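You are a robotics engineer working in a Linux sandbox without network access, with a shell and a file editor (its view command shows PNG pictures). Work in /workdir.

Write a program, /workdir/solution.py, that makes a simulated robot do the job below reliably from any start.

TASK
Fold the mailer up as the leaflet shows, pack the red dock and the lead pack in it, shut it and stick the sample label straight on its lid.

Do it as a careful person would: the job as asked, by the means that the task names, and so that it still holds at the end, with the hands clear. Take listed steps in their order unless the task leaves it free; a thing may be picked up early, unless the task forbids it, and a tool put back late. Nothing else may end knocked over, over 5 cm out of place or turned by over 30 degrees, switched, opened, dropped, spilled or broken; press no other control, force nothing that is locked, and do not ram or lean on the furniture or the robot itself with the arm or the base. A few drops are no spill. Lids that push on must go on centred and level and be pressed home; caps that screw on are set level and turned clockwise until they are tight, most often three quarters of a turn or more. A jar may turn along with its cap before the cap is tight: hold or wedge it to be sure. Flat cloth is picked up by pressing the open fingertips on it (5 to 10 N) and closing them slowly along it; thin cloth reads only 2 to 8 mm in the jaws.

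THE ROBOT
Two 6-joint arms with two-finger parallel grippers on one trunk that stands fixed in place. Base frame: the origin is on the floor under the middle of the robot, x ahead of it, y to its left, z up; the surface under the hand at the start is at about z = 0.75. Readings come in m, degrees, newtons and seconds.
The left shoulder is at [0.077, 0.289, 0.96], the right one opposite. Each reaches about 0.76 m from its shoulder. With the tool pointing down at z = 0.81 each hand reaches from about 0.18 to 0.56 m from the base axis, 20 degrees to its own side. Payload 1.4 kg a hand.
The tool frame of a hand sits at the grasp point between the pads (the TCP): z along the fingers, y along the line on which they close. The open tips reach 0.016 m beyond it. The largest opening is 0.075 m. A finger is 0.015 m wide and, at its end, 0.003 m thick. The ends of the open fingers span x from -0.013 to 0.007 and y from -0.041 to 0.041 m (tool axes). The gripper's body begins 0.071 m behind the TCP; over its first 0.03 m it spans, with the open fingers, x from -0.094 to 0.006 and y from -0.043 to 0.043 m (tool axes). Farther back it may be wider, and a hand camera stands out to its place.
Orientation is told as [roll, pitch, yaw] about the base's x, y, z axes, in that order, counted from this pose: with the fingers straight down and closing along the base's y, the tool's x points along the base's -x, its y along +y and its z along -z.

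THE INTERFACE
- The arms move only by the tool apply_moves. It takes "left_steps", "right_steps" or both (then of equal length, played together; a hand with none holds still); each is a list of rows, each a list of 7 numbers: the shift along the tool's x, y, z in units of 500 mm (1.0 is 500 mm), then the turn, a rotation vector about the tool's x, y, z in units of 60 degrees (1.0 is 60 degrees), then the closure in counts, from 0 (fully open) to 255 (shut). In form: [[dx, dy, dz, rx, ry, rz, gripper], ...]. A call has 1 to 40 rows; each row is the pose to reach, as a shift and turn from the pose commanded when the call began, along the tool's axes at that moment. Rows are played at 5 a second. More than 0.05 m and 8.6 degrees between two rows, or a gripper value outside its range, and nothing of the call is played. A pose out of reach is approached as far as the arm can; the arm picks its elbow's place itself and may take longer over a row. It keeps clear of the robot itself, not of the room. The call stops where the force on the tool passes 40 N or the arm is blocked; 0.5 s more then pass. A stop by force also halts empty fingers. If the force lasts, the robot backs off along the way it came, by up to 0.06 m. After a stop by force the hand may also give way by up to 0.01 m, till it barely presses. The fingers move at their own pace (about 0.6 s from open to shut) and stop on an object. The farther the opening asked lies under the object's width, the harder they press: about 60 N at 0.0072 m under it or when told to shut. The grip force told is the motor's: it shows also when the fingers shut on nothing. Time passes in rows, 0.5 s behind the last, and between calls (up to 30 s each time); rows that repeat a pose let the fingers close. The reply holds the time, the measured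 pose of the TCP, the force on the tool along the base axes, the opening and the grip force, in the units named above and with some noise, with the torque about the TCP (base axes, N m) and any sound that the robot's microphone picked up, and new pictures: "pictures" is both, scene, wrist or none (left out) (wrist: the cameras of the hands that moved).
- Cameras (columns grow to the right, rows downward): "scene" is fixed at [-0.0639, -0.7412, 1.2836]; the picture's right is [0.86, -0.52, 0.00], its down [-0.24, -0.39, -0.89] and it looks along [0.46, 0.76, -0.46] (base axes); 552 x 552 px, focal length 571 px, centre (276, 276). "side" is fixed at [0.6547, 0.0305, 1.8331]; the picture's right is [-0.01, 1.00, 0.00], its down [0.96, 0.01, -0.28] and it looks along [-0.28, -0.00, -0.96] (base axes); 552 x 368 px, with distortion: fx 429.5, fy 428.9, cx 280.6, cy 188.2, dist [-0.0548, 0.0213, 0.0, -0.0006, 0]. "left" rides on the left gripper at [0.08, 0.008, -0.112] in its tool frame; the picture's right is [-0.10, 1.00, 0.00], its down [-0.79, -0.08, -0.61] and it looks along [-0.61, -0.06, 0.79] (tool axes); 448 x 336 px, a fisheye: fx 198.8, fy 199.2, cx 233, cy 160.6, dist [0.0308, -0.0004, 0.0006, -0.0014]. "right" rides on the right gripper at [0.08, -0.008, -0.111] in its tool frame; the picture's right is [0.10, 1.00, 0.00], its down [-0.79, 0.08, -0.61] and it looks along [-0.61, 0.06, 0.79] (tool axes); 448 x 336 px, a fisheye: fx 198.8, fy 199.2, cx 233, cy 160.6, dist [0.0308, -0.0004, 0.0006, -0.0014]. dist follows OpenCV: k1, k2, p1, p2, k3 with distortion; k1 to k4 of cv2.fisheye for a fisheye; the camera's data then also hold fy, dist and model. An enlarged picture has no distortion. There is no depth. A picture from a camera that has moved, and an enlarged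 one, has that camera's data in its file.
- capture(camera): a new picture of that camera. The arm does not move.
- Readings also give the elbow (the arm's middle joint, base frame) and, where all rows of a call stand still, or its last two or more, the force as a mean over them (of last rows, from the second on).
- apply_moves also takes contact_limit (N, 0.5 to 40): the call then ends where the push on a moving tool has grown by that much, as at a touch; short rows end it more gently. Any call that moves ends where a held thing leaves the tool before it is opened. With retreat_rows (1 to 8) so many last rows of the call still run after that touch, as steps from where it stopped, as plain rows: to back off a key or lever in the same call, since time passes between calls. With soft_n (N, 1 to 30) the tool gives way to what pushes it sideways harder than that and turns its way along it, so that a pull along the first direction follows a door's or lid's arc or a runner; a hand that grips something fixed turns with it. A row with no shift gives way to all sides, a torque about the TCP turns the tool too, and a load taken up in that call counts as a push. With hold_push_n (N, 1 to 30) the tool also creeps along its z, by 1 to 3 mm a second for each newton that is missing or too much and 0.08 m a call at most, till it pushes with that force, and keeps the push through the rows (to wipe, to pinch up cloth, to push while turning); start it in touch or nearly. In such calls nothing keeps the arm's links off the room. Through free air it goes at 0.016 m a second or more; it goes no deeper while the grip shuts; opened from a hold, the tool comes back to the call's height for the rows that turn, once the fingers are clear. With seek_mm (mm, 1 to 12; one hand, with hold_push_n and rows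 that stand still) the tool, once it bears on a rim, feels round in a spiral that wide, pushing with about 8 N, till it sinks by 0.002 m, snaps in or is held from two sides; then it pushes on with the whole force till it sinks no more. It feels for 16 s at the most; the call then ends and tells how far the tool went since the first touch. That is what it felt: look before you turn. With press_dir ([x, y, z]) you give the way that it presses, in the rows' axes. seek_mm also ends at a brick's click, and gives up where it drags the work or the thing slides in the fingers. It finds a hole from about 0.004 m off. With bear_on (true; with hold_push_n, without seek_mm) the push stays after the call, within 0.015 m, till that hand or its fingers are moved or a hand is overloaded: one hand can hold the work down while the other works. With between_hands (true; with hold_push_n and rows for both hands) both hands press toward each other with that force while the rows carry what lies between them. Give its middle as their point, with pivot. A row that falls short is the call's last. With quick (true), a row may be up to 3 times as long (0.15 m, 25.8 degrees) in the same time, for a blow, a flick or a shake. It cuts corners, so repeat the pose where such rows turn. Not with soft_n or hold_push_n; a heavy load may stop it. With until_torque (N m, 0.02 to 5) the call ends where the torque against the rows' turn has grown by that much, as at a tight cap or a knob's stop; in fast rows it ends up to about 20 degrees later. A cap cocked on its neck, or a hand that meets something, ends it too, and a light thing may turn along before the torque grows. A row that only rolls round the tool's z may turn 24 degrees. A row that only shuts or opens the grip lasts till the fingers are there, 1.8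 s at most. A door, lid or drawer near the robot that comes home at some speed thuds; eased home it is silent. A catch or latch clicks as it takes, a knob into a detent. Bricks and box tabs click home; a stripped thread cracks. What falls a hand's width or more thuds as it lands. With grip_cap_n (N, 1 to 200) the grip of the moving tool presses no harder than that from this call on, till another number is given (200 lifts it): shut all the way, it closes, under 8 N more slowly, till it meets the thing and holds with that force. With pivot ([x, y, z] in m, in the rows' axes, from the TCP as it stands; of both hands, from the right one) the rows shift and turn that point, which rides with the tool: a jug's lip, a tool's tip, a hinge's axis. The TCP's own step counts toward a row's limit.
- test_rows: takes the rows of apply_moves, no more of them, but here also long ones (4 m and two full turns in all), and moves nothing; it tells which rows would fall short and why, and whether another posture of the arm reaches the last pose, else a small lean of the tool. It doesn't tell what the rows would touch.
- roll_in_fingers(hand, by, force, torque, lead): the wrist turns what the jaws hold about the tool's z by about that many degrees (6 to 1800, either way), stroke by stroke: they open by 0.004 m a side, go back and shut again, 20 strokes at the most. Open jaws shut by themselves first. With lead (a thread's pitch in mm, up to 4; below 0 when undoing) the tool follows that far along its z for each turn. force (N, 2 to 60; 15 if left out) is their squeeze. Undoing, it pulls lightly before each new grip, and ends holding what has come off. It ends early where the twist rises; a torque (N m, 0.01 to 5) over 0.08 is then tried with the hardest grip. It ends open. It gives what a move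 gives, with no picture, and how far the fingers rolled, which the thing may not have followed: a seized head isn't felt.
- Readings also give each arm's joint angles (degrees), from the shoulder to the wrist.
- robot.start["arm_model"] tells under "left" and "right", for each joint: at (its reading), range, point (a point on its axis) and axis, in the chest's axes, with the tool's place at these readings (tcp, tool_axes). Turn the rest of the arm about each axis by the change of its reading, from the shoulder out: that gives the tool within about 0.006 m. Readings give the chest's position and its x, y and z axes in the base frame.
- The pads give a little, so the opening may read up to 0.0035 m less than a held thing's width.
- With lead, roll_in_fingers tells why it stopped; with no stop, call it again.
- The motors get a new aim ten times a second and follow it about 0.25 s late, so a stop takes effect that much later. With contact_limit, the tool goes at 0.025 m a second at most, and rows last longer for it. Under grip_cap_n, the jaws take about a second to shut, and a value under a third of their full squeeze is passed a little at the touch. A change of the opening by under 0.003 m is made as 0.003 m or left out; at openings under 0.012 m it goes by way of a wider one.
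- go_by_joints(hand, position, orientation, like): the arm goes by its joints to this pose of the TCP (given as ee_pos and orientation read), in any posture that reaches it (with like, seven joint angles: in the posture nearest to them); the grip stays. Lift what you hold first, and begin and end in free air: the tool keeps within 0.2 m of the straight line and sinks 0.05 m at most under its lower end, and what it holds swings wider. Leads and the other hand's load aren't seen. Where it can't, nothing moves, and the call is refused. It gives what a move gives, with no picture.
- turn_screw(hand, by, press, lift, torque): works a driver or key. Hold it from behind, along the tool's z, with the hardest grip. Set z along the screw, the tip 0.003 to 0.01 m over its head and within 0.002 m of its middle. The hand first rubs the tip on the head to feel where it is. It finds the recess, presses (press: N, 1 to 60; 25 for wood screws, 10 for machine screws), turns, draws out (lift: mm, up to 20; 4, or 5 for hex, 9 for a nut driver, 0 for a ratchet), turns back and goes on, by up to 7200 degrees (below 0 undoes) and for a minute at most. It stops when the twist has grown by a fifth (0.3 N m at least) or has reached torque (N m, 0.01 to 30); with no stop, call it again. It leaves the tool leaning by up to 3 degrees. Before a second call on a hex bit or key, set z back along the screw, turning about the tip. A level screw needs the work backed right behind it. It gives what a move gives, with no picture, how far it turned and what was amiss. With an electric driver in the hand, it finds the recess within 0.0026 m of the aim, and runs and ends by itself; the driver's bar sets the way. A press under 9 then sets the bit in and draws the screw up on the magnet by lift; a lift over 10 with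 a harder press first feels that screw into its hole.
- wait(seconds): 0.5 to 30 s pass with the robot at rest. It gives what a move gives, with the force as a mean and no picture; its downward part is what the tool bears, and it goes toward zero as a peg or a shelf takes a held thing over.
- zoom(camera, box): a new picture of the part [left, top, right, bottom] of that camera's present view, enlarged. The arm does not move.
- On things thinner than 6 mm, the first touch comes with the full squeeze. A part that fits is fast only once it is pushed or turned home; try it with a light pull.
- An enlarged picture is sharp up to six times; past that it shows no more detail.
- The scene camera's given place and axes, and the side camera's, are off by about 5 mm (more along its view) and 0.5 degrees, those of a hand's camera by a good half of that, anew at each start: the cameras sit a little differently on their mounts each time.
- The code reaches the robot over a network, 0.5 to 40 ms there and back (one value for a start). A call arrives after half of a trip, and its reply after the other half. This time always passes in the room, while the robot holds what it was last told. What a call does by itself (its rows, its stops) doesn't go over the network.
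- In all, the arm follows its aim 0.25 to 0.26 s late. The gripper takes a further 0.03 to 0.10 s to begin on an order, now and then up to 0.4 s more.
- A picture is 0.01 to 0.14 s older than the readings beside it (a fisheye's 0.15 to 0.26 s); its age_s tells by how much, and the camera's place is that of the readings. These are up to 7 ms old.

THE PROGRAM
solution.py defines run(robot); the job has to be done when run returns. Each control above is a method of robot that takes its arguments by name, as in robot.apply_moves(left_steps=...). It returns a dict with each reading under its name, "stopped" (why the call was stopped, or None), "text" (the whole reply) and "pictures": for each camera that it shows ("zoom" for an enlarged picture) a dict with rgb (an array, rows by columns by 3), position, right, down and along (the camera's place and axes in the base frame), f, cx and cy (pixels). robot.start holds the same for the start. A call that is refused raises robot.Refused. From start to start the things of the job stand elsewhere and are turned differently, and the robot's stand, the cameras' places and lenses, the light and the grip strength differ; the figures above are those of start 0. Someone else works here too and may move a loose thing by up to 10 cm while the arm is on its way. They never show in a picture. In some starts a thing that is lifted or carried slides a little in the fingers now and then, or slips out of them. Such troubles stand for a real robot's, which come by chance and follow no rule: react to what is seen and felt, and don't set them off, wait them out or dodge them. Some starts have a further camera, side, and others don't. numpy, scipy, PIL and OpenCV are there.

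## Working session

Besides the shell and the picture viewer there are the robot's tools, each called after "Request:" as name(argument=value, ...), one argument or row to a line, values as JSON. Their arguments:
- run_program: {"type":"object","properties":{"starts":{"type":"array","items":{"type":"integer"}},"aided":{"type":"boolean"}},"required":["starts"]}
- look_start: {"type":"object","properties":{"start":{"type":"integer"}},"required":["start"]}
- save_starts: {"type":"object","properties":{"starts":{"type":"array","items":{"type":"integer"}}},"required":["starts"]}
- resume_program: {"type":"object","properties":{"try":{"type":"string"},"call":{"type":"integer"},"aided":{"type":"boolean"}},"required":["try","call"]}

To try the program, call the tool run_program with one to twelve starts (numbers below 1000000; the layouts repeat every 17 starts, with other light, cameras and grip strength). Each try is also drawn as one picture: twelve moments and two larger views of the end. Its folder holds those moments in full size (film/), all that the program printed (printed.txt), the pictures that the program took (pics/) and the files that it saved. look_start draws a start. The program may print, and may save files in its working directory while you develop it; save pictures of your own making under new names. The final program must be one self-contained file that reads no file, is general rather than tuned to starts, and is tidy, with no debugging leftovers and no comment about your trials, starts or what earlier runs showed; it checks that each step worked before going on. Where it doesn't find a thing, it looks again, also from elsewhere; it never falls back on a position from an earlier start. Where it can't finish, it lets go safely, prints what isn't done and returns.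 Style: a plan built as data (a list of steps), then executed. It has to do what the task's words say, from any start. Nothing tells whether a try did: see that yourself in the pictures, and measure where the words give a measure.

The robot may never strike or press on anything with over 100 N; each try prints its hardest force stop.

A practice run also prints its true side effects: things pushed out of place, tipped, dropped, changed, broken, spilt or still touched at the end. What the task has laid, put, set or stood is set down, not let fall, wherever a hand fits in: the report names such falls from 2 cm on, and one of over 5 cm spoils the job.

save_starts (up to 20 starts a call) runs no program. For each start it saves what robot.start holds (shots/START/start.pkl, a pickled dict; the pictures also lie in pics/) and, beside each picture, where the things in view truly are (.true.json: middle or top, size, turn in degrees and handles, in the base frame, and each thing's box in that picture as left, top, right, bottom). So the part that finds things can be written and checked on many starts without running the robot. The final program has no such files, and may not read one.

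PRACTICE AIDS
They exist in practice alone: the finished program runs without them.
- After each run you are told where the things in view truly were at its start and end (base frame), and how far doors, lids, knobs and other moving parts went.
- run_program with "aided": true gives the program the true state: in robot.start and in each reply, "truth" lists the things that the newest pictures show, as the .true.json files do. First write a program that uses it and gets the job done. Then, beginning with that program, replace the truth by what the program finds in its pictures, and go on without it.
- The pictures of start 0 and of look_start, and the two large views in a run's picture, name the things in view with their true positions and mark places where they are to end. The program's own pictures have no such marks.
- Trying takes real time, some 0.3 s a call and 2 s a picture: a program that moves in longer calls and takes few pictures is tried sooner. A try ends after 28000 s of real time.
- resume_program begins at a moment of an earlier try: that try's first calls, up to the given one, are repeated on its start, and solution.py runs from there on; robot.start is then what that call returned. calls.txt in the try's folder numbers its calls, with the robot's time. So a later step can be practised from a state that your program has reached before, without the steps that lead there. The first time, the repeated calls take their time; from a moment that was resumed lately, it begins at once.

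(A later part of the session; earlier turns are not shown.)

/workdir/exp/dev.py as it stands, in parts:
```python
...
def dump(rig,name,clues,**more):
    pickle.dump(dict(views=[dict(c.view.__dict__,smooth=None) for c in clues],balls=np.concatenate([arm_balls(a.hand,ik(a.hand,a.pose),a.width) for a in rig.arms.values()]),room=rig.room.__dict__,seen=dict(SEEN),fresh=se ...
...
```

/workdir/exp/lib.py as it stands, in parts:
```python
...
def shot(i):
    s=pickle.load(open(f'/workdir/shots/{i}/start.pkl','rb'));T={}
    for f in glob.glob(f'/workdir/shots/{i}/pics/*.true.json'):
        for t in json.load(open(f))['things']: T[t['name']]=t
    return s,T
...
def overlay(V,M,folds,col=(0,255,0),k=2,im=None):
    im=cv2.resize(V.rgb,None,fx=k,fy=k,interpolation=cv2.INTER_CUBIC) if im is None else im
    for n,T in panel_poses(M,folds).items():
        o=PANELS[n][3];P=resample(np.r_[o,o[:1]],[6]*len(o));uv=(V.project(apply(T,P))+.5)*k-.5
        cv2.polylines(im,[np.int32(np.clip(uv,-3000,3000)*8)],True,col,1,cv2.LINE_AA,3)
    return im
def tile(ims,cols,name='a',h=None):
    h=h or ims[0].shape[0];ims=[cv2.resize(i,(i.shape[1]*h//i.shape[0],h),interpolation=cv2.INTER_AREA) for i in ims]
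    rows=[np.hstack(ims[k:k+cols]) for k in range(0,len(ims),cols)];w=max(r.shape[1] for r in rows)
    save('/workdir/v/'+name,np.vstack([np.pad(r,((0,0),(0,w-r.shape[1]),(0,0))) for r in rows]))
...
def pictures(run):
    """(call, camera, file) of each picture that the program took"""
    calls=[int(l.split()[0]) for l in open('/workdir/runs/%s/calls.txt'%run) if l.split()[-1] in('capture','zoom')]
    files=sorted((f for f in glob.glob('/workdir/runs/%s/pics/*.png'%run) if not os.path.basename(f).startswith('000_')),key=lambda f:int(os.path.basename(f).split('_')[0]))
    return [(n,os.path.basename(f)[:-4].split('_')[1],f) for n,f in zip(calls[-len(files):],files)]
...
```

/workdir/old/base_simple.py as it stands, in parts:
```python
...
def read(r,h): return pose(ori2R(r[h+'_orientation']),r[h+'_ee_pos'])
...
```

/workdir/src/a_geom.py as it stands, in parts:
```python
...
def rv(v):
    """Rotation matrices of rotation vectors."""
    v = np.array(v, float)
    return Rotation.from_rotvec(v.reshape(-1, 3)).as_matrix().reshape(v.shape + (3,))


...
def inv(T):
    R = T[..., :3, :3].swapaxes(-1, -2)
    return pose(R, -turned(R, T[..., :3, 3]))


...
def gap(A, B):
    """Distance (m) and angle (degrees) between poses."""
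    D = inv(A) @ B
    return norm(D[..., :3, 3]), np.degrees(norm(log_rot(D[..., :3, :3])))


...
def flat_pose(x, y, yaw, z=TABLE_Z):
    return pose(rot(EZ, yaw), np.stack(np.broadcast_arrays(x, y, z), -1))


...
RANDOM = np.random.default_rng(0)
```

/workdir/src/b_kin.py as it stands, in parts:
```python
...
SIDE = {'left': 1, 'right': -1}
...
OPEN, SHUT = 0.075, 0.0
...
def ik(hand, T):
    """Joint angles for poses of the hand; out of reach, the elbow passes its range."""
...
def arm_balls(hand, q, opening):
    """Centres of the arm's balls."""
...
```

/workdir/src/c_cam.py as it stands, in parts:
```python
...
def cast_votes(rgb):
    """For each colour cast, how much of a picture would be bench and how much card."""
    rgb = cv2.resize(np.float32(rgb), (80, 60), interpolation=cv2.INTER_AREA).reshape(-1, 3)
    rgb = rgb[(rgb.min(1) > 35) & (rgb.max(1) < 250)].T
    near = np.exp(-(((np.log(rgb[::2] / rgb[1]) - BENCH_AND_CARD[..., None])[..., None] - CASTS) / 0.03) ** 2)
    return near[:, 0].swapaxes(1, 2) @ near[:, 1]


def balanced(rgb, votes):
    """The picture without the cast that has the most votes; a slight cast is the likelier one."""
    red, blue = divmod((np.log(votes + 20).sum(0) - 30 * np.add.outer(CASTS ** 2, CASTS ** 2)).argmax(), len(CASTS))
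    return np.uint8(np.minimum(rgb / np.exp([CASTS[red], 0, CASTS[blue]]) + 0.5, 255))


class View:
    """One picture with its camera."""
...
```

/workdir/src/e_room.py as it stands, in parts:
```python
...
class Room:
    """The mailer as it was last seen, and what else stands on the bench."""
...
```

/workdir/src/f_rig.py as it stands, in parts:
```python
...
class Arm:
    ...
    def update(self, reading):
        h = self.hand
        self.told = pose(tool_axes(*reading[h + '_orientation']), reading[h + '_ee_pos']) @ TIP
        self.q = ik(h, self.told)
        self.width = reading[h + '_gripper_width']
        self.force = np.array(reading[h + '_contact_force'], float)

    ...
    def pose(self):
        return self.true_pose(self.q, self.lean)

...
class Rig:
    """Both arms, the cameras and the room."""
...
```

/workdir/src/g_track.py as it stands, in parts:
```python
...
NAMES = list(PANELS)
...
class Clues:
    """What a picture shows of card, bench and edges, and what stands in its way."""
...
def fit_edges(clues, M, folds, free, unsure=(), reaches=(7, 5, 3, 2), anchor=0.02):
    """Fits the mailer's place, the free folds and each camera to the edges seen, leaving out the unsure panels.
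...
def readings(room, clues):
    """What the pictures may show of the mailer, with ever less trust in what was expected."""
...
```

```bash
cd /workdir && cat src/f_rig.py | grep -v '# DEV'; grep -n "def fold_ear" -B45 -A25 src/i_fold.py | grep -v '# DEV'
```

```text
# ---------------------------------------------------------------- motion
NO_PUSH, FULL_SQUEEZE = np.zeros(3), 200
LEANS = rot(unit(RANDOM.standard_normal((1500, 3))), np.linspace(0, 45, 1500))


class Arm:
    """One arm: its readings, its command, and how its true pose differs from what is read."""

    def __init__(self, hand, reading):
        self.hand, self.s = hand, SIDE[hand]
        self.offset, self.lean, self.mount = np.zeros(6), np.zeros(6), np.eye(4)
        self.opening, self.sent_opening, self.at_work = OPEN, OPEN, False
        self.load, self.load_line = None, None      # what it carries, and points along its middle in the hand's frame
        self.update(reading)
        self.relax()

    def update(self, reading):
        h = self.hand
        self.told = pose(tool_axes(*reading[h + '_orientation']), reading[h + '_ee_pos']) @ TIP
        self.q = ik(h, self.told)
        self.width = reading[h + '_gripper_width']
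        self.force = np.array(reading[h + '_contact_force'], float)

    def relax(self):
        """The command has become the measured pose."""
        self.command, self.aim, self.push, self.queue = self.q.copy(), self.q.copy(), NO_PUSH, np.zeros((0, 7))

    def error(self, q, lean=0.0):
        return self.offset + SAG * gravity_load(self.hand, q) - BACKLASH * lean

    def true_pose(self, q, lean=0.0):
        return fk(self.hand, q + self.error(q, lean))

    @property
    def pose(self):
        return self.true_pose(self.q, self.lean)

    @property
    def goal(self):
        return self.true_pose(self.aim)

    def solve(self, T):
        """Joint readings at which the hand truly is at T."""
        q = ik(self.hand, T)
        return q - self.error(q)

    def within_reach(self, T, margin=8):
        """T, leaned about the fingertips no more than the arm needs, or None."""
        leaned = pose(LEANS @ T[:3, :3], T[:3, 3])
        fine = joint_margin(self.solve(leaned)) > margin
        return leaned[fine.argmax()] if fine.any() else None

    def bodies(self, T=None, opening=None, push=None):
        """The arm's balls where it truly is and where its command lies."""
        T, opening, push = (self.goal, self.opening, self.push) if T is None else (T, opening, push)
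        q = self.solve(T)
        return arm_balls(self.hand, np.stack([ik(self.hand, T), q + give(self.hand, q, push)]), opening)

    def commands(self, q, openings, pushes):
        """The joint command for each step of a way: led by friction and by the push."""
        leans, last = [], self.aim if self.push.any() or len(self.queue) else self.q
        for step in q:
            self.lean = np.clip(self.lean + (step - last) / np.radians(0.2), -1, 1)
            leans.append(self.lean)
            last = step
        self.aim, self.push, self.opening = q[-1], pushes[-1], openings[-1]
        return np.c_[q + (0.85 * FRICTION + BACKLASH) * np.array(leans) + give(self.hand, q, pushes), openings]

    def queued(self, count=0):
        """The last command sent and those that wait, the last one repeated till so many wait."""
        rows = np.r_[[[*self.command, self.sent_opening]], self.queue]
        return rows[np.minimum(np.arange(max(count + 1, len(rows))), len(rows) - 1)]

    def rows(self, count):
        """Takes so many commands off the queue, as rows."""
        commands, self.queue = self.queued(count)[1:count + 1], self.queue[count:]
        D = TIP @ inv(fk(self.hand, self.command)) @ fk(self.hand, commands[:, :6]) @ inv(TIP)
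        self.command, self.sent_opening = commands[-1, :6], commands[-1, 6]
        closure = np.clip(255 * (1 - commands[:, 6] / OPEN), 0, 255)
        return np.c_[D[:, :3, 3] / 0.5, np.degrees(log_rot(D[:, :3, :3])) / 60, closure].tolist()


def resample(values, counts):
    """Each stretch between two rows of values cut into so many steps."""
    return np.concatenate([np.linspace(a, b, n + 1)[1:] for a, b, n in zip(values, values[1:], counts)])


def steps_for(poses, step, turn):
    distance, angle = gap(poses[:-1], poses[1:])
    return np.ceil(np.maximum(np.maximum(distance / step, angle / turn), 1e-6)).astype(int)


class Rig:
    """Both arms, the cameras and the room."""

    def __init__(self, robot):
        self.robot, self.reply, self.room, self.clicks, self.squeeze = robot, robot.start, Room(), 0, FULL_SQUEEZE
        self.arms = {hand: Arm(hand, robot.start) for hand in SIDE}
        self.left, self.right = self.arms.values()
        self.fixed, self.votes = {}, Counter()

    def other(self, arm):
        return self.right if arm is self.left else self.left

    def call(self, name, **arguments):
        try:
            reply = getattr(self.robot, name)(**arguments)
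        except self.robot.Refused as refusal:
            if name == 'apply_moves':
                self.relax()
            raise Trouble('a call was refused: %s' % refusal) from None
        if 'left_ee_pos' in reply:
            self.reply = reply
            self.clicks += len(re.findall('heard:.*click', reply['text']))
            for arm in self.arms.values():
                arm.update(reply)
        return reply

    def enqueue(self, arm, commands):
        """Queues joint commands in rows that are short enough, as early as the other arm's queue leaves room for them."""
        other, commands = self.other(arm), np.r_[arm.queued()[-1:], commands]
        for step, turn in ((0.046, 8.2), (0.049, 8.5)):
            commands = np.r_[commands[:1], resample(commands, steps_for(fk(arm.hand, commands[:, :6]) @ inv(TIP), step, turn))]
        commands = commands[1:]
        start, theirs = len(arm.queue), other.queue[len(arm.queue):]
        if len(theirs):
            mine, theirs = arm_balls(arm.hand, commands[:, :6], commands[:, 6]), arm_balls(other.hand, theirs[:, :6], theirs[:, 6])
            apart = np.array([(norm(theirs[:, :, None] - balls) - RADII[:, None] - RADII).min((1, 2)) for balls in mine])
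            row, their_row = np.nonzero(apart < np.minimum(0.03, apart[:, -1:] - 0.003))
            start += min(max(their_row - row + 3, default=0), len(theirs))
        arm.queue = np.r_[arm.queued(start)[1:], commands]

    def flush(self):
        """Plays all that is queued. Card that gives way between the fingers ends a call and drops both commands, but not the move."""
        while count := min(40, max(len(arm.queue) for arm in self.arms.values())):
            queues = {arm: arm.queued() for arm in self.arms.values()}
            reply = self.call('apply_moves', **{arm.hand + '_steps': arm.rows(count) for arm in queues if len(arm.queue)}, grip_cap_n=self.squeeze)
            if gave_way := re.search(r'row (\d+).*left the tool', reply['stopped'] or ''):
                for arm in queues:
                    arm.command, arm.queue = arm.q.copy(), arm.queue[:0]
                for arm, queue in queues.items():
                    self.enqueue(arm, queue[min(int(gave_way[1]), len(queue) - 1):])
            elif reply['stopped'] or 'out of reach' in reply['text']:
                self.relax()
                raise Trouble('a move fell short: %s' % (reply['stopped'] or 'out of reach'))

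    def relax(self):
        """Sends each hand to where it is, so that its command is known again."""
        for hand, arm in self.arms.items():
            with contextlib.suppress(Trouble):
                self.call('go_by_joints', hand=hand, position=list(self.reply[hand + '_ee_pos']), orientation=list(self.reply[hand + '_orientation']))
            arm.relax()

    def wait(self, seconds):
        self.flush()
        self.call('wait', seconds=seconds)

    def move(self, arm, poses, opening=None, push=NO_PUSH, step=0.028, turn=5.0):
        """Queues straight lines through the poses, leaning a little at the end of its reach."""
        poses = np.r_[[arm.goal], np.reshape(poses, (-1, 4, 4))]
        for k in np.nonzero(joint_margin(arm.solve(poses)) < 1.5)[0]:
            if k and (leaned := arm.within_reach(poses[k], 2.5)) is not None and gap(leaned, poses[k])[1] < 8:
                poses[k] = leaned
        extras = np.zeros((len(poses), 7))
        extras[0], extras[1:, 0], extras[1:, 1:] = [arm.opening, *wrench(arm.push)], arm.opening if opening is None else opening, wrench(push)
        change, swing = np.diff(extras, axis=0), np.degrees(abs(np.diff(arm.solve(poses), axis=0))).max(1)
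        counts = np.ceil(np.max([steps_for(poses, step, turn), norm(change[:, 1:4] / [2.5, 2.5, 5.5]), abs(change[:, 0]) / 0.014, swing / 6], 0)).astype(int)
        q = arm.solve(np.concatenate([blend(A, B, np.arange(1, n + 1) / n) for A, B, n in zip(poses, poses[1:], counts)]))
        if joint_margin(q).min() < 1:
            raise Trouble('the %s hand cannot reach %s' % (arm.hand, np.round(poses[-1, :3, 3], 2)))
        extras = resample(extras, counts)
        self.enqueue(arm, arm.commands(q, extras[:, 0], extras[:, 1:]))

    def travel(self, arm, T, opening=None, touching=()):
        """Queues a curve through free air to T that keeps the arm and its load clear, and the load no lower than at its ends."""
        opening = arm.opening if opening is None else opening
        first, last, others = arm.aim, arm.solve(T), Sweep(self.other(arm).bodies())
        if joint_margin(last) < 1:
            raise Trouble('the %s hand cannot reach %s' % (arm.hand, np.round(T[:3, 3], 2)))
        scale = np.radians([12, 12, 15, 15, 15, 20])

        def curve(X, t):
            t = t[:, None]
            return first + (last - first) * t + 3 * t * (1 - t) * scale * ((1 - t) * X[:, None, :6] + t * X[:, None, 6:])

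        def opening_at(t):
            return arm.opening + (opening - arm.opening) * np.clip(3 * t - 1, 0, 1)

        def tightness(X):
            t = (1 - np.cos(np.linspace(0, np.pi, 22))) / 2
            q = curve(X, t)
            balls = arm_balls(arm.hand, q + arm.error((first + last) / 2), opening_at(t))
            balls = balls.reshape(-1, *balls.shape[2:])
            tight = np.max([self.room.crowding(balls, touching=touching), others.crowding(balls), near_trunk(balls)], 0).reshape(len(X), -1)
            tips = balls[:, 0].reshape(len(X), -1, 3)
            away = np.minimum(norm(tips - tips[:, :1]), norm(tips - tips[:, -1:]))
            loose = self.room.crowding(balls - np.clip(0.3 * away, 0, 0.02).reshape(-1, 1, 1) * EZ, touching=touching).reshape(len(X), -1)
            parts = [tight, 0.6 * np.minimum(loose, 1.5), strain(q)]
            if arm.load:
                parts.append((tips[:, [0, -1], 2].min(1, keepdims=True) - tips[..., 2]) / 0.018)
            if arm.load and arm.load_line is not None:
                line = apply(arm.true_pose(q.reshape(-1, 6)), arm.load_line[None])
                parts.append(0.9 * np.tanh((0.05 - self.room.distances(line)[1].min((0, 2))) / 0.02).reshape(len(X), -1))
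            return np.max(parts, 0)

        def cost(X):
            tight = tightness(X)
            return (tight ** 2).max(1) + (tight ** 2).mean(1) + 0.01 * (X ** 2).sum(1)
        x = np.zeros(12)
        straight = tightness(x[None])[0]
        if straight.max() > max(0.3, straight[0], straight[-1]) + 0.05:
            x = search(cost, 12, count=24, rounds=6)[1]
            if tightness(x[None]).max() > max(0.92, straight[0] + 0.1):
                raise Trouble('no way for the %s hand to %s' % (arm.hand, np.round(T[:3, 3], 2)))
        t = np.linspace(0, 1, 41)
        distance, angle = gap(*(lambda P: (P[:-1], P[1:]))(fk(arm.hand, curve(x[None], t)[0])))
        length = np.r_[0, np.cumsum(np.maximum(distance / 0.038, angle / 7.0) + 1e-6)]
        n = int(np.ceil(length[-1])) + 1
        even = np.arange(1, n + 1) / n
        t = np.interp(length[-1] * (even - 0.1 * np.sin(2 * np.pi * even) / np.pi), length, t)
        self.enqueue(arm, arm.commands(curve(x[None], t)[0], opening_at(t), np.zeros((n, 3))))

    def free_pose(self, arm, T, others=None):
        """The pose nearest to T in which the arm has room, or None."""
        T = arm.within_reach(T)
        if T is None:
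            return None
        others = others or Sweep(self.other(arm).bodies())

        def poses(X):
            return shift(0.02 * X[..., :3]) @ T @ pose(rv(0.2 * X[..., 3:]), np.zeros(3))

        def tightness(X):
            q = ik(arm.hand, poses(X))
            balls = arm_balls(arm.hand, q, OPEN)
            return np.max([strain(q - arm.offset), self.room.crowding(balls), others.crowding(balls), near_trunk(balls)], 0)
        if tightness(np.zeros((1, 6))) < 0.4:
            return T
        x = search(lambda X: 30 * tightness(X) ** 2 + (X ** 2).sum(1), 6, count=30, rounds=5)[1]
        return poses(x) if tightness(x[None]) < 0.6 else None

    def rise(self, arm, height=0.05):
        """Draws the hand back along its fingers and upward."""
        T = arm.goal
        T = shift(height * unit(EZ - T[:3, 2])) @ T
        leaned = arm.within_reach(T, 3)
        self.move(arm, T if leaned is None else leaned, step=0.015)

    def clear_way(self, arm, bodies):
        """Sends the arm toward its home if it stands where the other one is to go."""
        sweep = Sweep(bodies)
        if sweep.crowding(arm.bodies()).max() > 0:
            T = self.free_pose(arm, home_pose(arm), sweep)
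            self.travel(arm, home_pose(arm) if T is None else T)

    def grip(self, arm, opening, squeeze=FULL_SQUEEZE):
        """The squeeze holds till the next grip."""
        self.flush()
        self.squeeze = squeeze
        self.move(arm, [arm.goal] * 3, opening, arm.push)
        self.flush()

    def calm(self, arm):
        """Queues a rest that is long enough for a sharp picture."""
        self.move(arm, [arm.goal] * 3)

    def settle(self, arm, tolerance=0.0012, tries=3):
        """Nudges each joint until the hand is where it was sent."""
        self.flush()
        for _ in range(tries):
            if gap(arm.pose, arm.goal)[0] < tolerance:
                break
            miss = arm.aim + BACKLASH * arm.lean - arm.q
            onward = miss * arm.lean > 0
            back = ~onward & (np.abs(miss) > np.radians([0.3, 0.15, 0.17, 0.3, 0.4, 0.6]))
            arm.lean = np.where(back, np.sign(miss), arm.lean)
            lead = arm.command + miss * (onward | back) + back * (1.5 * FRICTION + 2 * BACKLASH) * arm.lean
            self.enqueue(arm, [[*lead, arm.opening]])
            self.flush()

    def view(self, camera, box=None):
        """A new picture, whole or enlarged, in true colours."""
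        if box is None:
            data = self.call('capture', camera=camera)['pictures'][camera]
        else:
            data = self.call('zoom', camera=camera, box=list(box))['pictures']['zoom']
        self.votes[camera] += cast_votes(data['rgb'])
        return View(dict(data, rgb=balanced(data['rgb'], self.votes[camera])))

    def hand_view(self, arm, box=None):
        """A picture from a hand at rest, placed by the arm's true pose."""
        self.flush()
        view = self.view(arm.hand, box)
        view.T = arm.pose @ arm.mount @ inv(arm.told) @ view.told
        return view


213-
214-def back_strokes(arm, room, peak=151, lid=-97):
215-    angles = [a for a in (8, 25, 50, 75, 98, 120, 138) if room.folds['back'] + 4 < a < peak - 6] + [peak]
216-    moments = [({'back': a, 'lid': min(room.folds['lid'], np.interp(a, [20, peak], [0, lid]))}, np.interp(a, [0, 45], [0, 4.5]), rot(-EY, a) @ EZ)
217-               for a in angles]
218-    return pinching(arm, room, 'wing ' + arm.hand, mm(170, arm.s * 102, 0.8), -arm.s * EY, moments, 25 * arm.s)
219-
220-
221-def raise_back(rig):
222-    """A lifted wing is the handle that leads the lid, and with it the back wall."""
223-    arm = max(rig.arms.values(), key=lambda arm: rig.room.folds['wing ' + arm.hand])
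224-    perform(rig, back_strokes(arm, rig.room), holding(rig, (-28, 20), (4, 20)), dwell=16)
225-
226-
227-def on_face(room, panel, spot, folds):
228-    """The part of a key that puts the fingers against a panel's outer face."""
229-    T = panel_pose(room, panel, folds)
230-    return dict(point=apply(T, spot), toward=T[:3, 2], against=PANEL_SLABS[list(PANELS).index(panel)] @ inv(T))
231-
232-
233-def pressing(arm, room, panel, spot, peak, force, axes, slide=(), reach=0.07, freedom=1.0, lead=15, beside=()):
234-    """The shut fingers, turned like axes(angle), push a standing panel at spot(angle) round its crease, to the peak angle and back."""
235-    rest = room.folds[panel]
236-    after = {panel: max(rest, 0.58 * peak)}
237-
238-    def at(angle, **more):
239-        return key(axes=axes(angle), share=np.clip((angle - rest) / (peak - rest), 0, 1), **on_face(room, panel, spot(angle), {panel: angle}), **more)
240-    work = []
241-    for angle in np.linspace(rest, peak, int((peak - rest) / 22) + 2)[1:]:
242-        way = panel_pose(room, panel, {panel: angle})[:3, 2]
243-        work.append(at(angle, folds={panel: angle}, push=force * np.interp(angle - rest, [0, 20, 100], [0, 0.5, 1]) * way, ways=way))
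244-    clear = after[panel] - 22
245-    parts = ([at(rest - lead, back=0.07), at(rest - lead, back=0.035, step=0.014), at(rest - lead, step=0.01)], [], work,
246-             [at(a, folds={panel: max(a, after[panel])}, step=0.01) for a in np.linspace(peak, clear, 4)[1:]]
247-             + [at(clear, folds=after, back=0.06, step=0.014)])
248-    return Stroke(arm, room.M, parts, (freedom * ANY_WAY, 0.5 * ANY_WAY), (panel, *beside), slide, reach)
249-
250-
251-def overfold_front(rig, peak=147):
252-    room = rig.room
253-    strokes = [pressing(arm, room, 'front', lambda angle: mm(np.interp(angle, [28, 42], [-111, -101]), arm.s * 38, 0), peak, 3.6,
254-                        lambda _: at_ease(arm, room.M, mm(-60, 0, 0), 0.6), [mm(0, 8, 0)]) for arm in rig.arms.values()]
255-    perform(rig, strokes, holding(rig, (32, 0), (4, 28), 14), dwell=15)
256-
257-
258:def fold_ear(rig, end, side, peak=152):
259-    """The ear is pushed low down and with the very tips, which leaves its wall standing."""
260-    room, s, arm, ear = rig.room, SIDE[side], rig.arms[side], end + ' ear ' + side
261-    strokes = []
262-
263-    def spot(angle):
264-        raised = 31 * np.sin(np.radians(angle)) * np.cos(np.radians(room.folds['back']))
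265-        return mm(max(74 - raised, 65) if end == 'back' else -66, s * np.interp(angle, [-20, 20], [118, 112]), 0)
266-    for swing in (-1, 0, 1):
267-        def axes(angle):
268-            fingers, toward = unit([0.2, -s * np.interp(angle, [20, 110], [0.9 if end == 'back' else 0.4, 0.3]), -1]), panel_pose(room, ear, {ear: angle})[:3, 2]
269-            fingers += max(0, np.interp(angle, [0, 60], [0.1, 0.42]) - fingers @ toward) * toward
270-            return pointing(fingers, rot(EZ, swing * np.interp(angle, [30, 140], [20, 70])) @ -EX)
271-        strokes.append(pressing(arm, room, ear, spot, peak, 0.45, axes, reach=0.025, freedom=0.5, lead=11))
272-    perform(rig, strokes, holding(rig, (0, 30), (5, 15), 14), dwell=8)
273-
274-
275-def righting(arm, room, end):
276-    """Pressing an ear down on the floor stands its wall upright."""
277-    ear, spot, strokes = end + ' ear ' + arm.hand, mm(112 if end == 'back' else -112, arm.s * 95, 0.8), []
278-    for camera in (EY, -EY):
279-        def at(angle, **more):
280-            axes = pointing(at_ease(arm, room.M, spot * [0.3, 0.8, 0], 0.25)[:, 2], camera)
281-            return key(apply(panel_pose(room, ear, {end: angle}), spot), axes, half=NO_PUSH, folds={end: angle}, **more)
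282-        parts = ([at(room.folds[end], back=0.045), at(room.folds[end], back=0.01)], [], [at(92, push=-4.5 * EZ, step=0.003)],
283-                 [at(85), at(85, back=0.045)])
```

```bash
cd /workdir && cat src/g_acalib.py | grep -v '# DEV' | head -120; grep -n "def perform" -A45 src/i_fold.py | grep -v '# DEV'
```

```text
# ---------------------------------------------------------------- calibration on the flat blank
TIP_BOX = (170, 105, 296, 199)
TIP_CORNERS = np.array([mm(5.5, -38.8, -0.3), mm(5.5, 38.8, -0.3)])


def fingertips(arm, view):
    """The directions in which the camera sees both open fingertips, dark against card or bench: a list that is empty if it does not."""
    light, camera = view.smooth.max(-1), inv(arm.told) @ view.told
    h, w = light.shape
    dark = (light < 0.5 * np.percentile(light[:h // 3], 60)) & ~is_bench(view.smooth)
    labels = cv2.connectedComponents(cv2.morphologyEx(dark.astype(np.uint8), cv2.MORPH_OPEN, np.ones((3, 3))))[1]
    fingers, tips = np.isin(labels, np.setdiff1d(labels[-5], [0])), []
    for half in (np.arange(w) < w / 2, np.arange(w) >= w / 2):
        v, u = np.nonzero(fingers & half)
        if len(v) < 500:
            return []
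        tips.append([u[v < v.min() + 4].mean(), v.min() - 0.5])
    around, rays = view.colours(np.array(tips)[:, None] + [[0, -6], [-7, -4], [7, -4]]), view.rays(tips)
    off = rays - unit(apply(inv(camera), TIP_CORNERS))
    likely = (is_card(around) | is_bench(around)).all() and norm(off).max() < 0.1 and norm(off[0] - off[1]) < 0.05
    return [(arm, camera, rays)] * bool(likely)


def fit_arms(rig, sightings, tips, M):
    """Fits joint offsets, camera mounts and the blank's pose to what the hands saw of the blank."""
    spread = np.r_[np.radians([1.5, 2, 2, 4, 4, 2]), np.radians([0.5] * 3), [0.005] * 3]

    def unpack(x):
        for k, arm in enumerate(rig.arms.values()):
            y = x[3 + 12 * k:15 + 12 * k] * spread
            arm.offset, arm.mount = y[:6], pose(rv(y[6:9]), y[9:])
        return M @ flat_pose(0.03 * x[0], 0.03 * x[1], 3 * x[2], 0)

    def misfit(x):
        blank, r = unpack(x), [x]
        for arm, q, lean, camera, on_blank, weight in sightings:
            seen, model = blank @ on_blank @ inv(camera) @ inv(arm.mount), arm.true_pose(q, lean)
            r += [weight * (seen - model)[:3, 3] / 0.0013, weight * log_rot(seen[:3, :3].T @ model[:3, :3]) / np.radians(0.25)]
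        for arm, camera, rays in tips:
            r.append((unit(apply(inv(arm.mount @ camera), TIP_CORNERS)) - rays).ravel() / 0.001)
        return np.concatenate(r)
    fit = least_squares(misfit, np.zeros(27), loss='soft_l1', f_scale=2, max_nfev=15)
    return unpack(fit.x), misfit(fit.x)


def sighting(arm, view, M, weight=1.0):
    T = camera_from_blank(view, M)
    if T is None:
        return []
    camera = inv(arm.told) @ view.told
    return [(arm, arm.q.copy(), arm.lean.copy(), camera, inv(M) @ T, weight)]


def home_pose(arm):
    return pose(tool_axes(0, 0, 15 * arm.s), [0.29, 0.28 * arm.s, 0.95])


CALIBRATION_POSES = [(40, 0, 100, 0, 0, 0), (20, 0, 55, 0, 0, 40), (-70, 0, 60, 10, -25, 70), (80, -30, 60, 0, -25, 20),
                     (20, 130, 70, -35, -10, -20), (0, 80, 60, 20, -10, -40)]


def fixed_views(rig):
    """Pictures from the fixed cameras, with the hands out of their way."""
    for arm in rig.arms.values():
        rig.travel(arm, home_pose(arm))
    rig.flush()
    return {camera: rig.view(camera) for camera in rig.robot.start['pictures'] if camera not in SIDE}


def card_moved(before, after):
    was, now = before.smooth, after.smooth
    return (is_card(was) & is_bench(now)).sum() > 120 and (is_bench(was) & is_card(now)).sum() > 120


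def calibrate(rig):
    """The hands look at the flat blank from several sides, which tells where it lies and how far the arms' readings are off."""
    before = fixed_views(rig)
    M = find_flat(before.values(), blank_mask(0.005, 0.32), 0, is_card, is_bench)[0]
    sightings, tips = [], []
    for arm in rig.arms.values():
        s = arm.s
        for k, (x, y, z, roll, pitch, yaw) in enumerate(CALIBRATION_POSES):
            T = rig.free_pose(arm, M @ pose(tool_axes(-s * roll, pitch, -s * yaw), mm(x, s * y, z)))
            if T is None:
                continue
            with contextlib.suppress(Trouble):
                rig.travel(arm, T)
                rig.calm(arm)
                sightings += sighting(arm, rig.hand_view(arm), M)
                if k and not any(seen[0] is arm for seen in tips):
                    tips += fingertips(arm, rig.hand_view(arm, TIP_BOX))
            if k == 0:
                M, _ = fit_arms(rig, sightings, tips, M)
        rig.travel(arm, home_pose(arm))
    rig.fixed = fixed_views(rig)
    if len(sightings) < 4 or any(card_moved(before[camera], view) for camera, view in rig.fixed.items()):
        raise Trouble('the blank was not seen lying still')
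    M, r = fit_arms(rig, sightings, tips, M)
    if r[27:].std() > 2:
        raise Trouble('the pictures of the blank do not agree')
    rig.room.M, rig.room.folds = M, dict.fromkeys(NAMES[1:], 0.0)
    for view in rig.fixed.values():
        T = camera_from_blank(view, M, (14, 9, 6, 4, 3))
        view.T = view.T if T is None else T


40:def perform(rig, strokes, holds, dwell=0, finish=None):
41-    """One hand holds the mailer down while the other plays the best of the strokes."""
42-    stroke, hold = plan_pair(rig.room, strokes, holds)
43-    arm, tight = stroke.arm, max(stroke.tight, hold.tight)
44-    if make_room(rig, strokes, tight, hold.keys[0]['point']):
45-        return
46-    if tight > 0.9:
48-        raise NoRoom('there is no room for both hands')
49-    rig.room.worked, rig.room.carried = stroke.keys[-1]['folds'], 0
50-    rig.room.tried[stroke.kind] += stroke.kind is not None
51-    rig.clear_way(arm, hold.bodies())
52-    hold.come(rig)
53-    hold.meet(rig)
54-    try:
55-        stroke.begin(rig)
56-        if not stroke.work(rig):
57-            raise Trouble('the %s hand lost its way' % arm.hand)
58-        if dwell:
59-            rig.wait(dwell)
60-        if finish:
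61-            finish(stroke, hold)
62-        stroke.leave(rig)
63-        rig.flush()
64-    except Trouble:
65-        if hold.arm.at_work and gap(hold.arm.pose, hold.poses()[hold.works - 1])[0] < 0.03:
66-            hold.play(rig, hold.works - 1, hold.works)
67-            rig.flush()
68-        draw_back(rig, arm)
69-        raise
70-    rig.room.folds.update(rig.room.worked)
71-    hold.leave(rig)
72-
73-
74-def draw_back(rig, arm):
75-    rig.move(arm, arm.goal, None if arm.load else min(arm.width + 0.016, OPEN))
76-    rig.rise(arm, 0.065)
77-    arm.at_work = False
78-    rig.flush()
79-
80-
81-def play_alone(rig, stroke, dwell=0):
83-    rig.clear_way(rig.other(stroke.arm), stroke.bodies())
84-    stroke.begin(rig)
85-    worked = {name: a for name, a in stroke.keys[-1]['folds'].items() if name != 'floor'}
--
94:def perform_alone(rig, strokes, dwell=0):
95-    stroke = best_of(strokes, rig.room)
96-    if not make_room(rig, strokes, stroke.tight):
97-        play_alone(rig, stroke, dwell)
98-        rig.room.carried = 0
99-
100-
101-def scooping(arm, room, panel, edge, inward, moments, slide=(), side_lean=15):
102-    """One pad meets a panel's edge and carries it up, with the other finger over the card.
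103-
104-    A moment gives the folds, how far the edge has climbed the pad, and the push along the card and across it.
105-    Beyond the bench the pad sinks, so the hand leans more to keep the other finger up."""
106-    along, foot, strokes = np.cross(EZ, inward), edge * [1, 1, 0], []
107-    start = apply(panel_pose(room, panel), foot)
108-    gained, low = np.clip(start[2], 0, 0.01), start[2] < 0.012
109-    sinks = low and room.free_bench(apply(room.M, [start]))[0] < 0.002
110-    start, down = start - gained * EZ, -(2.0 * low + 1.5 * sinks) * EZ
111-    for s in (1, -1):
112-        axes = pointing(np.tan(np.radians(15 if sinks else 3.3)) * inward - EZ, s * along)
113-        pad, before, work = dict(axes=axes, opening=SCOOP_GAP, finger=-np.sign(axes[:, 1] @ inward), half=PAD), start - 0.008 * inward, []
114-        for folds, climb, push, lift in moments:
115-            T = panel_pose(room, panel, folds)
116-            point, share = apply(T, foot) - max(climb / 1000, gained) * EZ, np.clip(2 * T[:3, 2] @ inward - 0.8, 0, 1)
117-            work.append(key(point, push=T[:3, :3] @ (push * inward + lift * EZ), folds=folds, share=share, ways=T[:3, 2],
118-                            step=np.interp(point[2], [0.016, 0.04], [0.002, 0.008]), **pad))
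119-        after = dict(pad, point=apply(panel_pose(room, panel, sprung(folds)), foot) - 0.012 * inward, share=share, folds=sprung(folds))
120-        parts = ([key(before, back=0.045, **pad), key(before + 0.008 * EZ, step=0.012, **pad)],
121-                 [key(before, push=down, step=0.002, feel=[EZ] * bool(low and not sinks), **pad)]
122-                 + [key(start, push=min(push, moments[0][2]) * inward + down, step=0.003, **pad) for push in (3.5, 3.5, 4.5, 5.5)]
123-                 + [key(start, push=moments[0][2] * inward + down, feel=[EX, EY], **pad)],
124-                 work, [key(back=-0.004, **after), key(back=0.03, step=0.014, **after)])
125-        strokes.append(Stroke(arm, room.M, parts, ([side_lean * inward], [20 * inward, 12 * along, 8 * EZ]), ('bench', panel), slide, 0.04))
126-        strokes[-1].price[0], strokes[-1].kind = (0.03 + 0.3 * (gained < 0.003)) * (side_lean / 15) ** 2, (panel, *edge, s * (panel != 'front'))
127-    return strokes
128-
129-
130-def arc(creases, rest, peak, lift):
131-    """The moments of a scoop about creases that bend together. A flat panel is only kinked: friction alone carries its edge."""
132-    if rest < 2.8:
133-        return [(dict.fromkeys(creases, a), 0, max(3.0 + 0.085 * lift * a, 6), lift * a / 20) for a in (6, 13, 20, 27)]
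134-    angles = [a for a in (14, 25, 40, 56, 72, 90) if rest + 4 < a < peak - 6] + [peak]
135-    return [(dict.fromkeys(creases, a), np.interp(a, [45, 90], [0, 10]), np.interp(a, [25, 60], [1.2 + lift, 0]),
136-             lift * min(1, (a - rest) / 26)) for a in angles]
137-
138-
139-def kinked_wings(rig):
```

```bash
cd /workdir && cat > exp/r213.py <<'E'
exec(open('/workdir/exp/lib.py').read())
def run_views(run):
    votes=Counter();out=[];last=None
    P=pictures(run)
    for n,cam,f in P:
        d=json.load(open(f[:-4]+'.json'));d['rgb']=cv2.imread(f)[...,::-1]
        c=cam
        if cam=='zoom': c='scene' if d['position'][1]<-0.6 or d['position'][1]>0.6 or d['position'][2]>1.25 or d['position'][0]>0.8 else last
        else: last=cam
        votes[c]+=cast_votes(d['rgb']);d['rgb']=balanced(d['rgb'],votes[c]);out.append((n,cam,c,d))
    return out
if __name__=='__main__':
    V=run_views('125_start213')
    trip=[V[i:i+3] for i in range(len(V)-2) if [v[1] for v in V[i:i+3]]==['left','right','zoom']]
    print([t[0][0] for t in trip])
    pickle.dump(trip,open('/tmp/t213.pkl','wb'))
    tile([t[2][3]['rgb'][150:470,90:410] for t in trip[-16:]],6)
E
rm -f v/a.png; python3 exp/r213.py; grep -n "TIP\b\|CAMERA" src/b_kin.py | head
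```

```text
[60, 75, 89, 100, 124, 141, 150, 180, 197, 215, 231, 249, 265, 281, 297, 313, 329, 346, 363, 379]
10:TIP = shift(mm(1, 0, 16))                                     # from the TCP
18:    return points, axes, pose([[1, 0, 0], [0, 0, -s], [0, s, 0]], [.064, .1337 * s, 1.543]) @ TIP
99:FROM_TIP = np.r_[-FINGER[:, 2], -FINGER[:, 2], -HAND[:, 2], np.full(sum(map(len, LINKS.values())), 0.2)]
```

View /workdir/v/a.png

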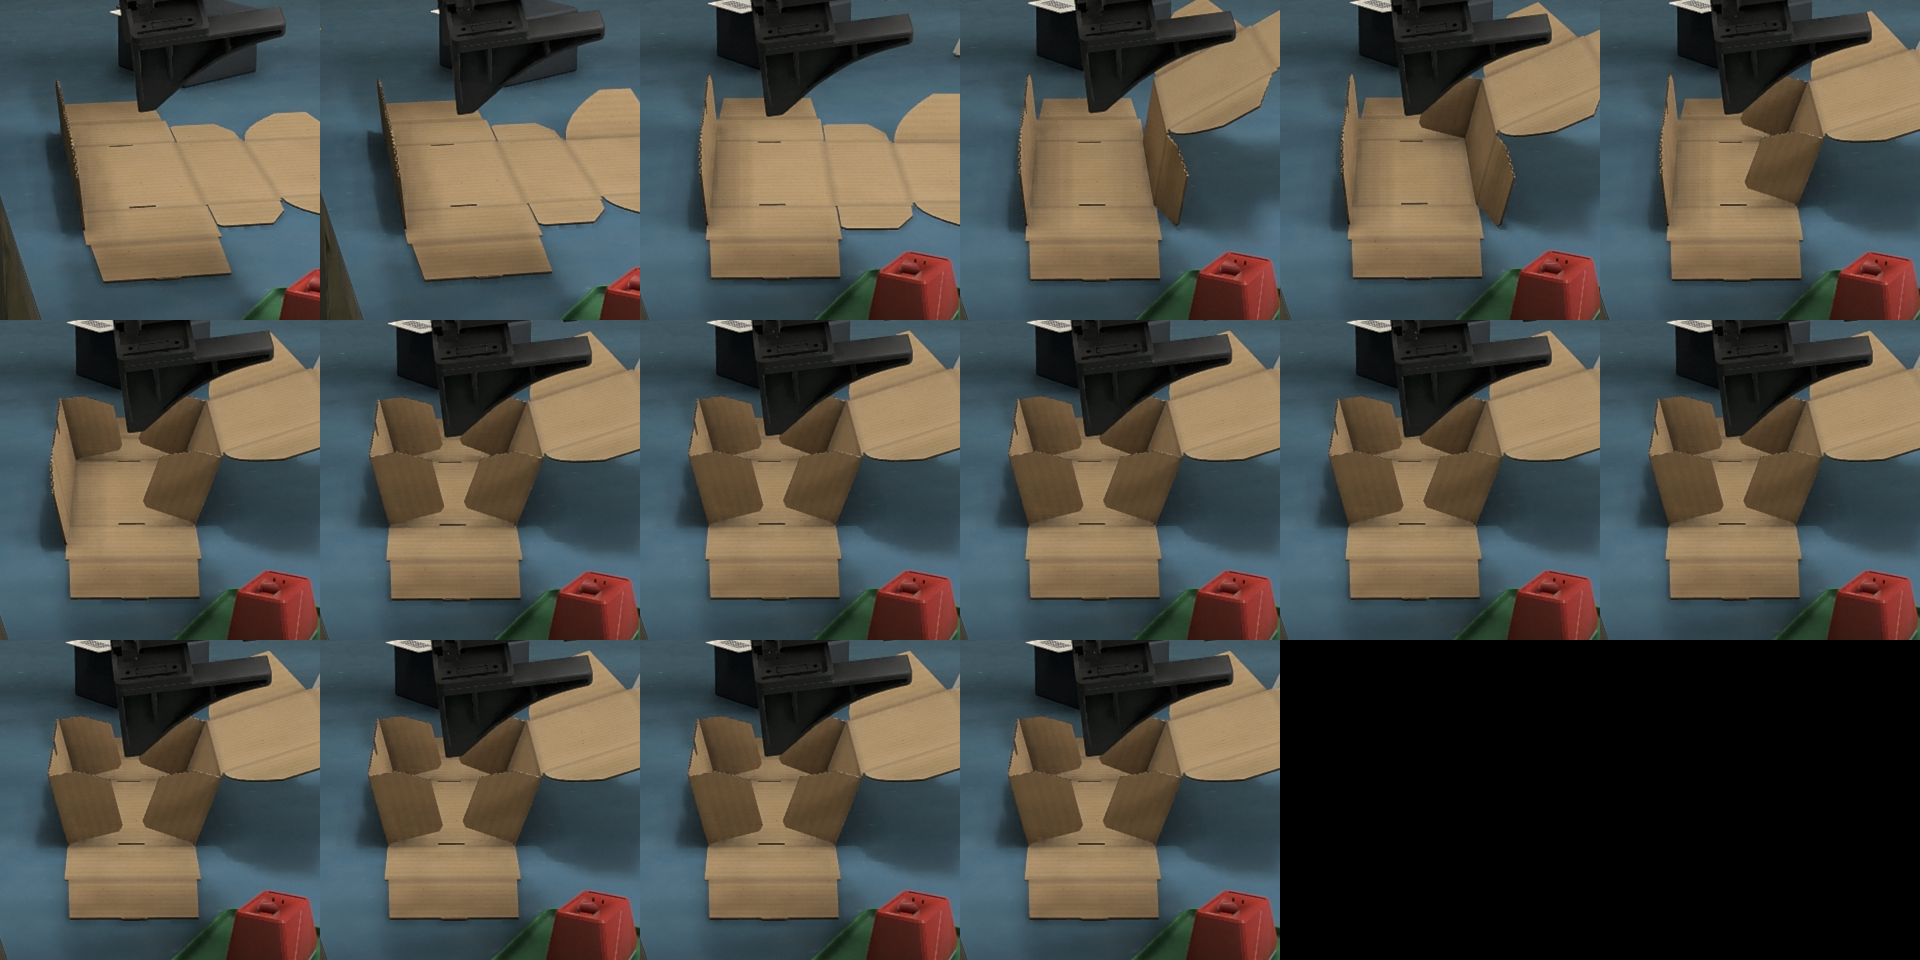

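```bash
cd /workdir && cat > exp/r213b.py <<'E'
exec(open('/workdir/exp/lib.py').read())
trip=pickle.load(open('/tmp/t213.pkl','rb'))
s0=shot(3)[0]
class R: start=s0;Refused=Exception
rig=Rig(R)
CAM={h:inv(rig.arms[h].told)@View(s0['pictures'][h]).told for h in SIDE}
M=flat_pose(0.359,0.046,-9)
folds=dict.fromkeys(NAMES[1:],0.0);folds.update({'front':75.6,'front ear left':88.3,'front ear right':92.1,'back ear left':85.3,'back ear right':87,'wing left':38.7,'back':71,'lid':-52,'wing right':5})
def mk(t,corr=None):
    views=[View(v[3]) for v in t]
    if corr is not None:
        for V,C in zip(views,corr): V.T=C@V.told
    balls=np.concatenate([arm_balls(h,ik(h,V.T@inv(CAM[h])),OPEN) for h,V in zip(SIDE,views)])
    return views,balls
t=trip[-1];corr=None
for it in range(3):
    views,balls=mk(t,corr)
    for V in views:
        c=Clues(V,balls,[],slack=(0.01,3))
        best=None;T0=V.T.copy()
        for k in range(12 if it==0 else 1):
            V.T=T0@pose(rv(np.radians(2.0)*RANDOM.standard_normal(3)*(k>0)),np.zeros(3))
            s=fit_edges([c],M,folds,[],reaches=(14,10,8,5,3,2) if it==0 else (5,3,2),anchor=1e-5)[2]
            if best is None or s>best[0]: best=(s,V.T.copy())
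        V.T=best[1];print(best[0],gap(V.T,V.told))
    corr=[V.T@inv(V.told) for V in views]
    views,balls=mk(t,corr)
    clues=[Clues(V,balls,[]) for V in views]
    _,folds,s=fit_edges(clues,M,folds,['back','lid','wing right','back ear right','tuck'],reaches=(7,5,3,2),anchor=1e-5);print(s,{k:round(v) for k,v in folds.items()})
    corr=[V.T@inv(V.told) for V in views]
pickle.dump((corr,M,folds,CAM),open('/tmp/c213.pkl','wb'))
ims=[overlay(V,M,folds) for V in views]
for t in trip[-9:]:
    views,balls=mk(t,corr)
    clues=[Clues(V,balls,[]) for V in views[:2]]+[Clues(views[2],balls,[],slack=(0.002,0.15))]
    room=Room();room.M=M;room.folds=dict(folds,**{'front ear right':88});room.worked={'front ear right':88}
    for M2,f2,s in readings(room,clues):
        print(t[0][0],round(s,2),{k:round(v) for k,v in f2.items() if 'front' in k or 'back' in k})
tile(ims,3)
E
rm -f v/a.png; python3 exp/r213b.py
```

```text
0.6106870229007634 (np.float64(0.0074163464902693346), np.float64(3.2230940512414947))
0.7453083109919572 (np.float64(0.0060282527783674135), np.float64(3.685091929930966))
0.685064935064935 (np.float64(0.009816754759570006), np.float64(0.9929294889401142))
0.728021978021978 {'front': 76, 'back': 71, 'lid': -53, 'tuck': 1, 'front ear left': 88, 'back ear left': 85, 'wing left': 39, 'outer left': 0, 'top left': 0, 'inner left': 0, 'front ear right': 92, 'back ear right': 91, 'wing right': 0, 'outer right': 0, 'top right': 0, 'inner right': 0}
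0.6539440203562341 (np.float64(0.006867358154453622), np.float64(2.990456469020442))
0.7989276139410187 (np.float64(0.006490677498138138), np.float64(3.6470028227656237))
0.7392638036809815 (np.float64(0.011953410359389495), np.float64(1.0439444885906068))
0.7353479853479854 {'front': 76, 'back': 71, 'lid': -53, 'tuck': 0, 'front ear left': 88, 'back ear left': 85, 'wing left': 39, 'outer left': 0, 'top left': 0, 'inner left': 0, 'front ear right': 92, 'back ear right': 91, 'wing right': 0, 'outer right': 0, 'top right': 0, 'inner right': 0}
0.6505102040816326 (np.float64(0.006687650767849596), np.float64(2.9273076340833613))
0.7962466487935657 (np.float64(0.00642865885609078), np.float64(3.59500025028153))
0.7638036809815951 (np.float64(0.012915630335672522), np.float64(1.077233909255376))
0.7344322344322345 {'front': 76, 'back': 71, 'lid': -53, 'tuck': 0, 'front ear left': 88, 'back ear left': 85, 'wing left': 39, 'outer left': 0, 'top left': 0, 'inner left': 0, 'front ear right': 92, 'back ear right': 91, 'wing right': 0, 'outer right': 0, 'top right': 0, 'inner right': 0}
249 0.7 {'front': 76, 'back': 71, 'front ear left': 88, 'back ear left': 85, 'front ear right': 8, 'back ear right': 91}
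249 0.71 {'front': 76, 'back': 71, 'front ear left': 88, 'back ear left': 85, 'front ear right': 8, 'back ear right': 92}
249 0.6 {'front': 76, 'back': 69, 'front ear left': 85, 'back ear left': 88, 'front ear right': 8, 'back ear right': 97}
265 0.75 {'front': 76, 'back': 71, 'front ear left': 88, 'back ear left': 86, 'front ear right': 92, 'back ear right': 91}
265 0.72 {'front': 76, 'back': 71, 'front ear left': 87, 'back ear left': 85, 'front ear right': 8, 'back ear right': 91}
265 0.6 {'front': 76, 'back': 69, 'front ear left': 84, 'back ear left': 89, 'front ear right': 8, 'back ear right': 98}
281 0.71 {'front': 76, 'back': 71, 'front ear left': 88, 'back ear left': 85, 'front ear right': 8, 'back ear right': 91}
281 0.75 {'front': 76, 'back': 71, 'front ear left': 88, 'back ear left': 85, 'front ear right': 93, 'back ear right': 92}
281 0.67 {'front': 76, 'back': 71, 'front ear left': 86, 'back ear left': 84, 'front ear right': 8, 'back ear right': 96}
297 0.71 {'front': 76, 'back': 71, 'front ear left': 88, 'back ear left': 86, 'front ear right': 8, 'back ear right': 91}
297 0.7 {'front': 76, 'back': 71, 'front ear left': 87, 'back ear left': 85, 'front ear right': 6, 'back ear right': 91}
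297 0.64 {'front': 76, 'back': 70, 'front ear left': 85, 'back ear left': 89, 'front ear right': 8, 'back ear right': 94}
313 0.7 {'front': 76, 'back': 71, 'front ear left': 88, 'back ear left': 85, 'front ear right': 8, 'back ear right': 91}
313 0.7 {'front': 76, 'back': 71, 'front ear left': 87, 'back ear left': 85, 'front ear right': 7, 'back ear right': 91}
313 0.55 {'front': 76, 'back': 71, 'front ear left': 81, 'back ear left': 80, 'front ear right': 8, 'back ear right': 102}
329 0.7 {'front': 76, 'back': 71, 'front ear left': 88, 'back ear left': 85, 'front ear right': 8, 'back ear right': 91}
329 0.71 {'front': 76, 'back': 71, 'front ear left': 87, 'back ear left': 85, 'front ear right': 8, 'back ear right': 91}
329 0.65 {'front': 76, 'back': 71, 'front ear left': 85, 'back ear left': 89, 'front ear right': 8, 'back ear right': 95}
346 0.7 {'front': 76, 'back': 71, 'front ear left': 88, 'back ear left': 85, 'front ear right': 8, 'back ear right': 91}
346 0.7 {'front': 76, 'back': 71, 'front ear left': 87, 'back ear left': 85, 'front ear right': 8, 'back ear right': 91}
346 0.6 {'front': 76, 'back': 70, 'front ear left': 84, 'back ear left': 101, 'front ear right': 8, 'back ear right': 98}
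363 0.7 {'front': 76, 'back': 71, 'front ear left': 88, 'back ear left': 85, 'front ear right': 8, 'back ear right': 91}
363 0.74 {'front': 76, 'back': 71, 'front ear left': 88, 'back ear left': 85, 'front ear right': 93, 'back ear right': 91}
363 0.61 {'front': 76, 'back': 70, 'front ear left': 84, 'back ear left': 89, 'front ear right': 8, 'back ear right': 97}
379 0.7 {'front': 76, 'back': 71, 'front ear left': 88, 'back ear left': 86, 'front ear right': 8, 'back ear right': 91}
379 0.69 {'front': 76, 'back': 71, 'front ear left': 87, 'back ear left': 85, 'front ear right': 8, 'back ear right': 91}
379 0.53 {'front': 76, 'back': 70, 'front ear left': 81, 'back ear left': 87, 'front ear right': 8, 'back ear right': 102}
```

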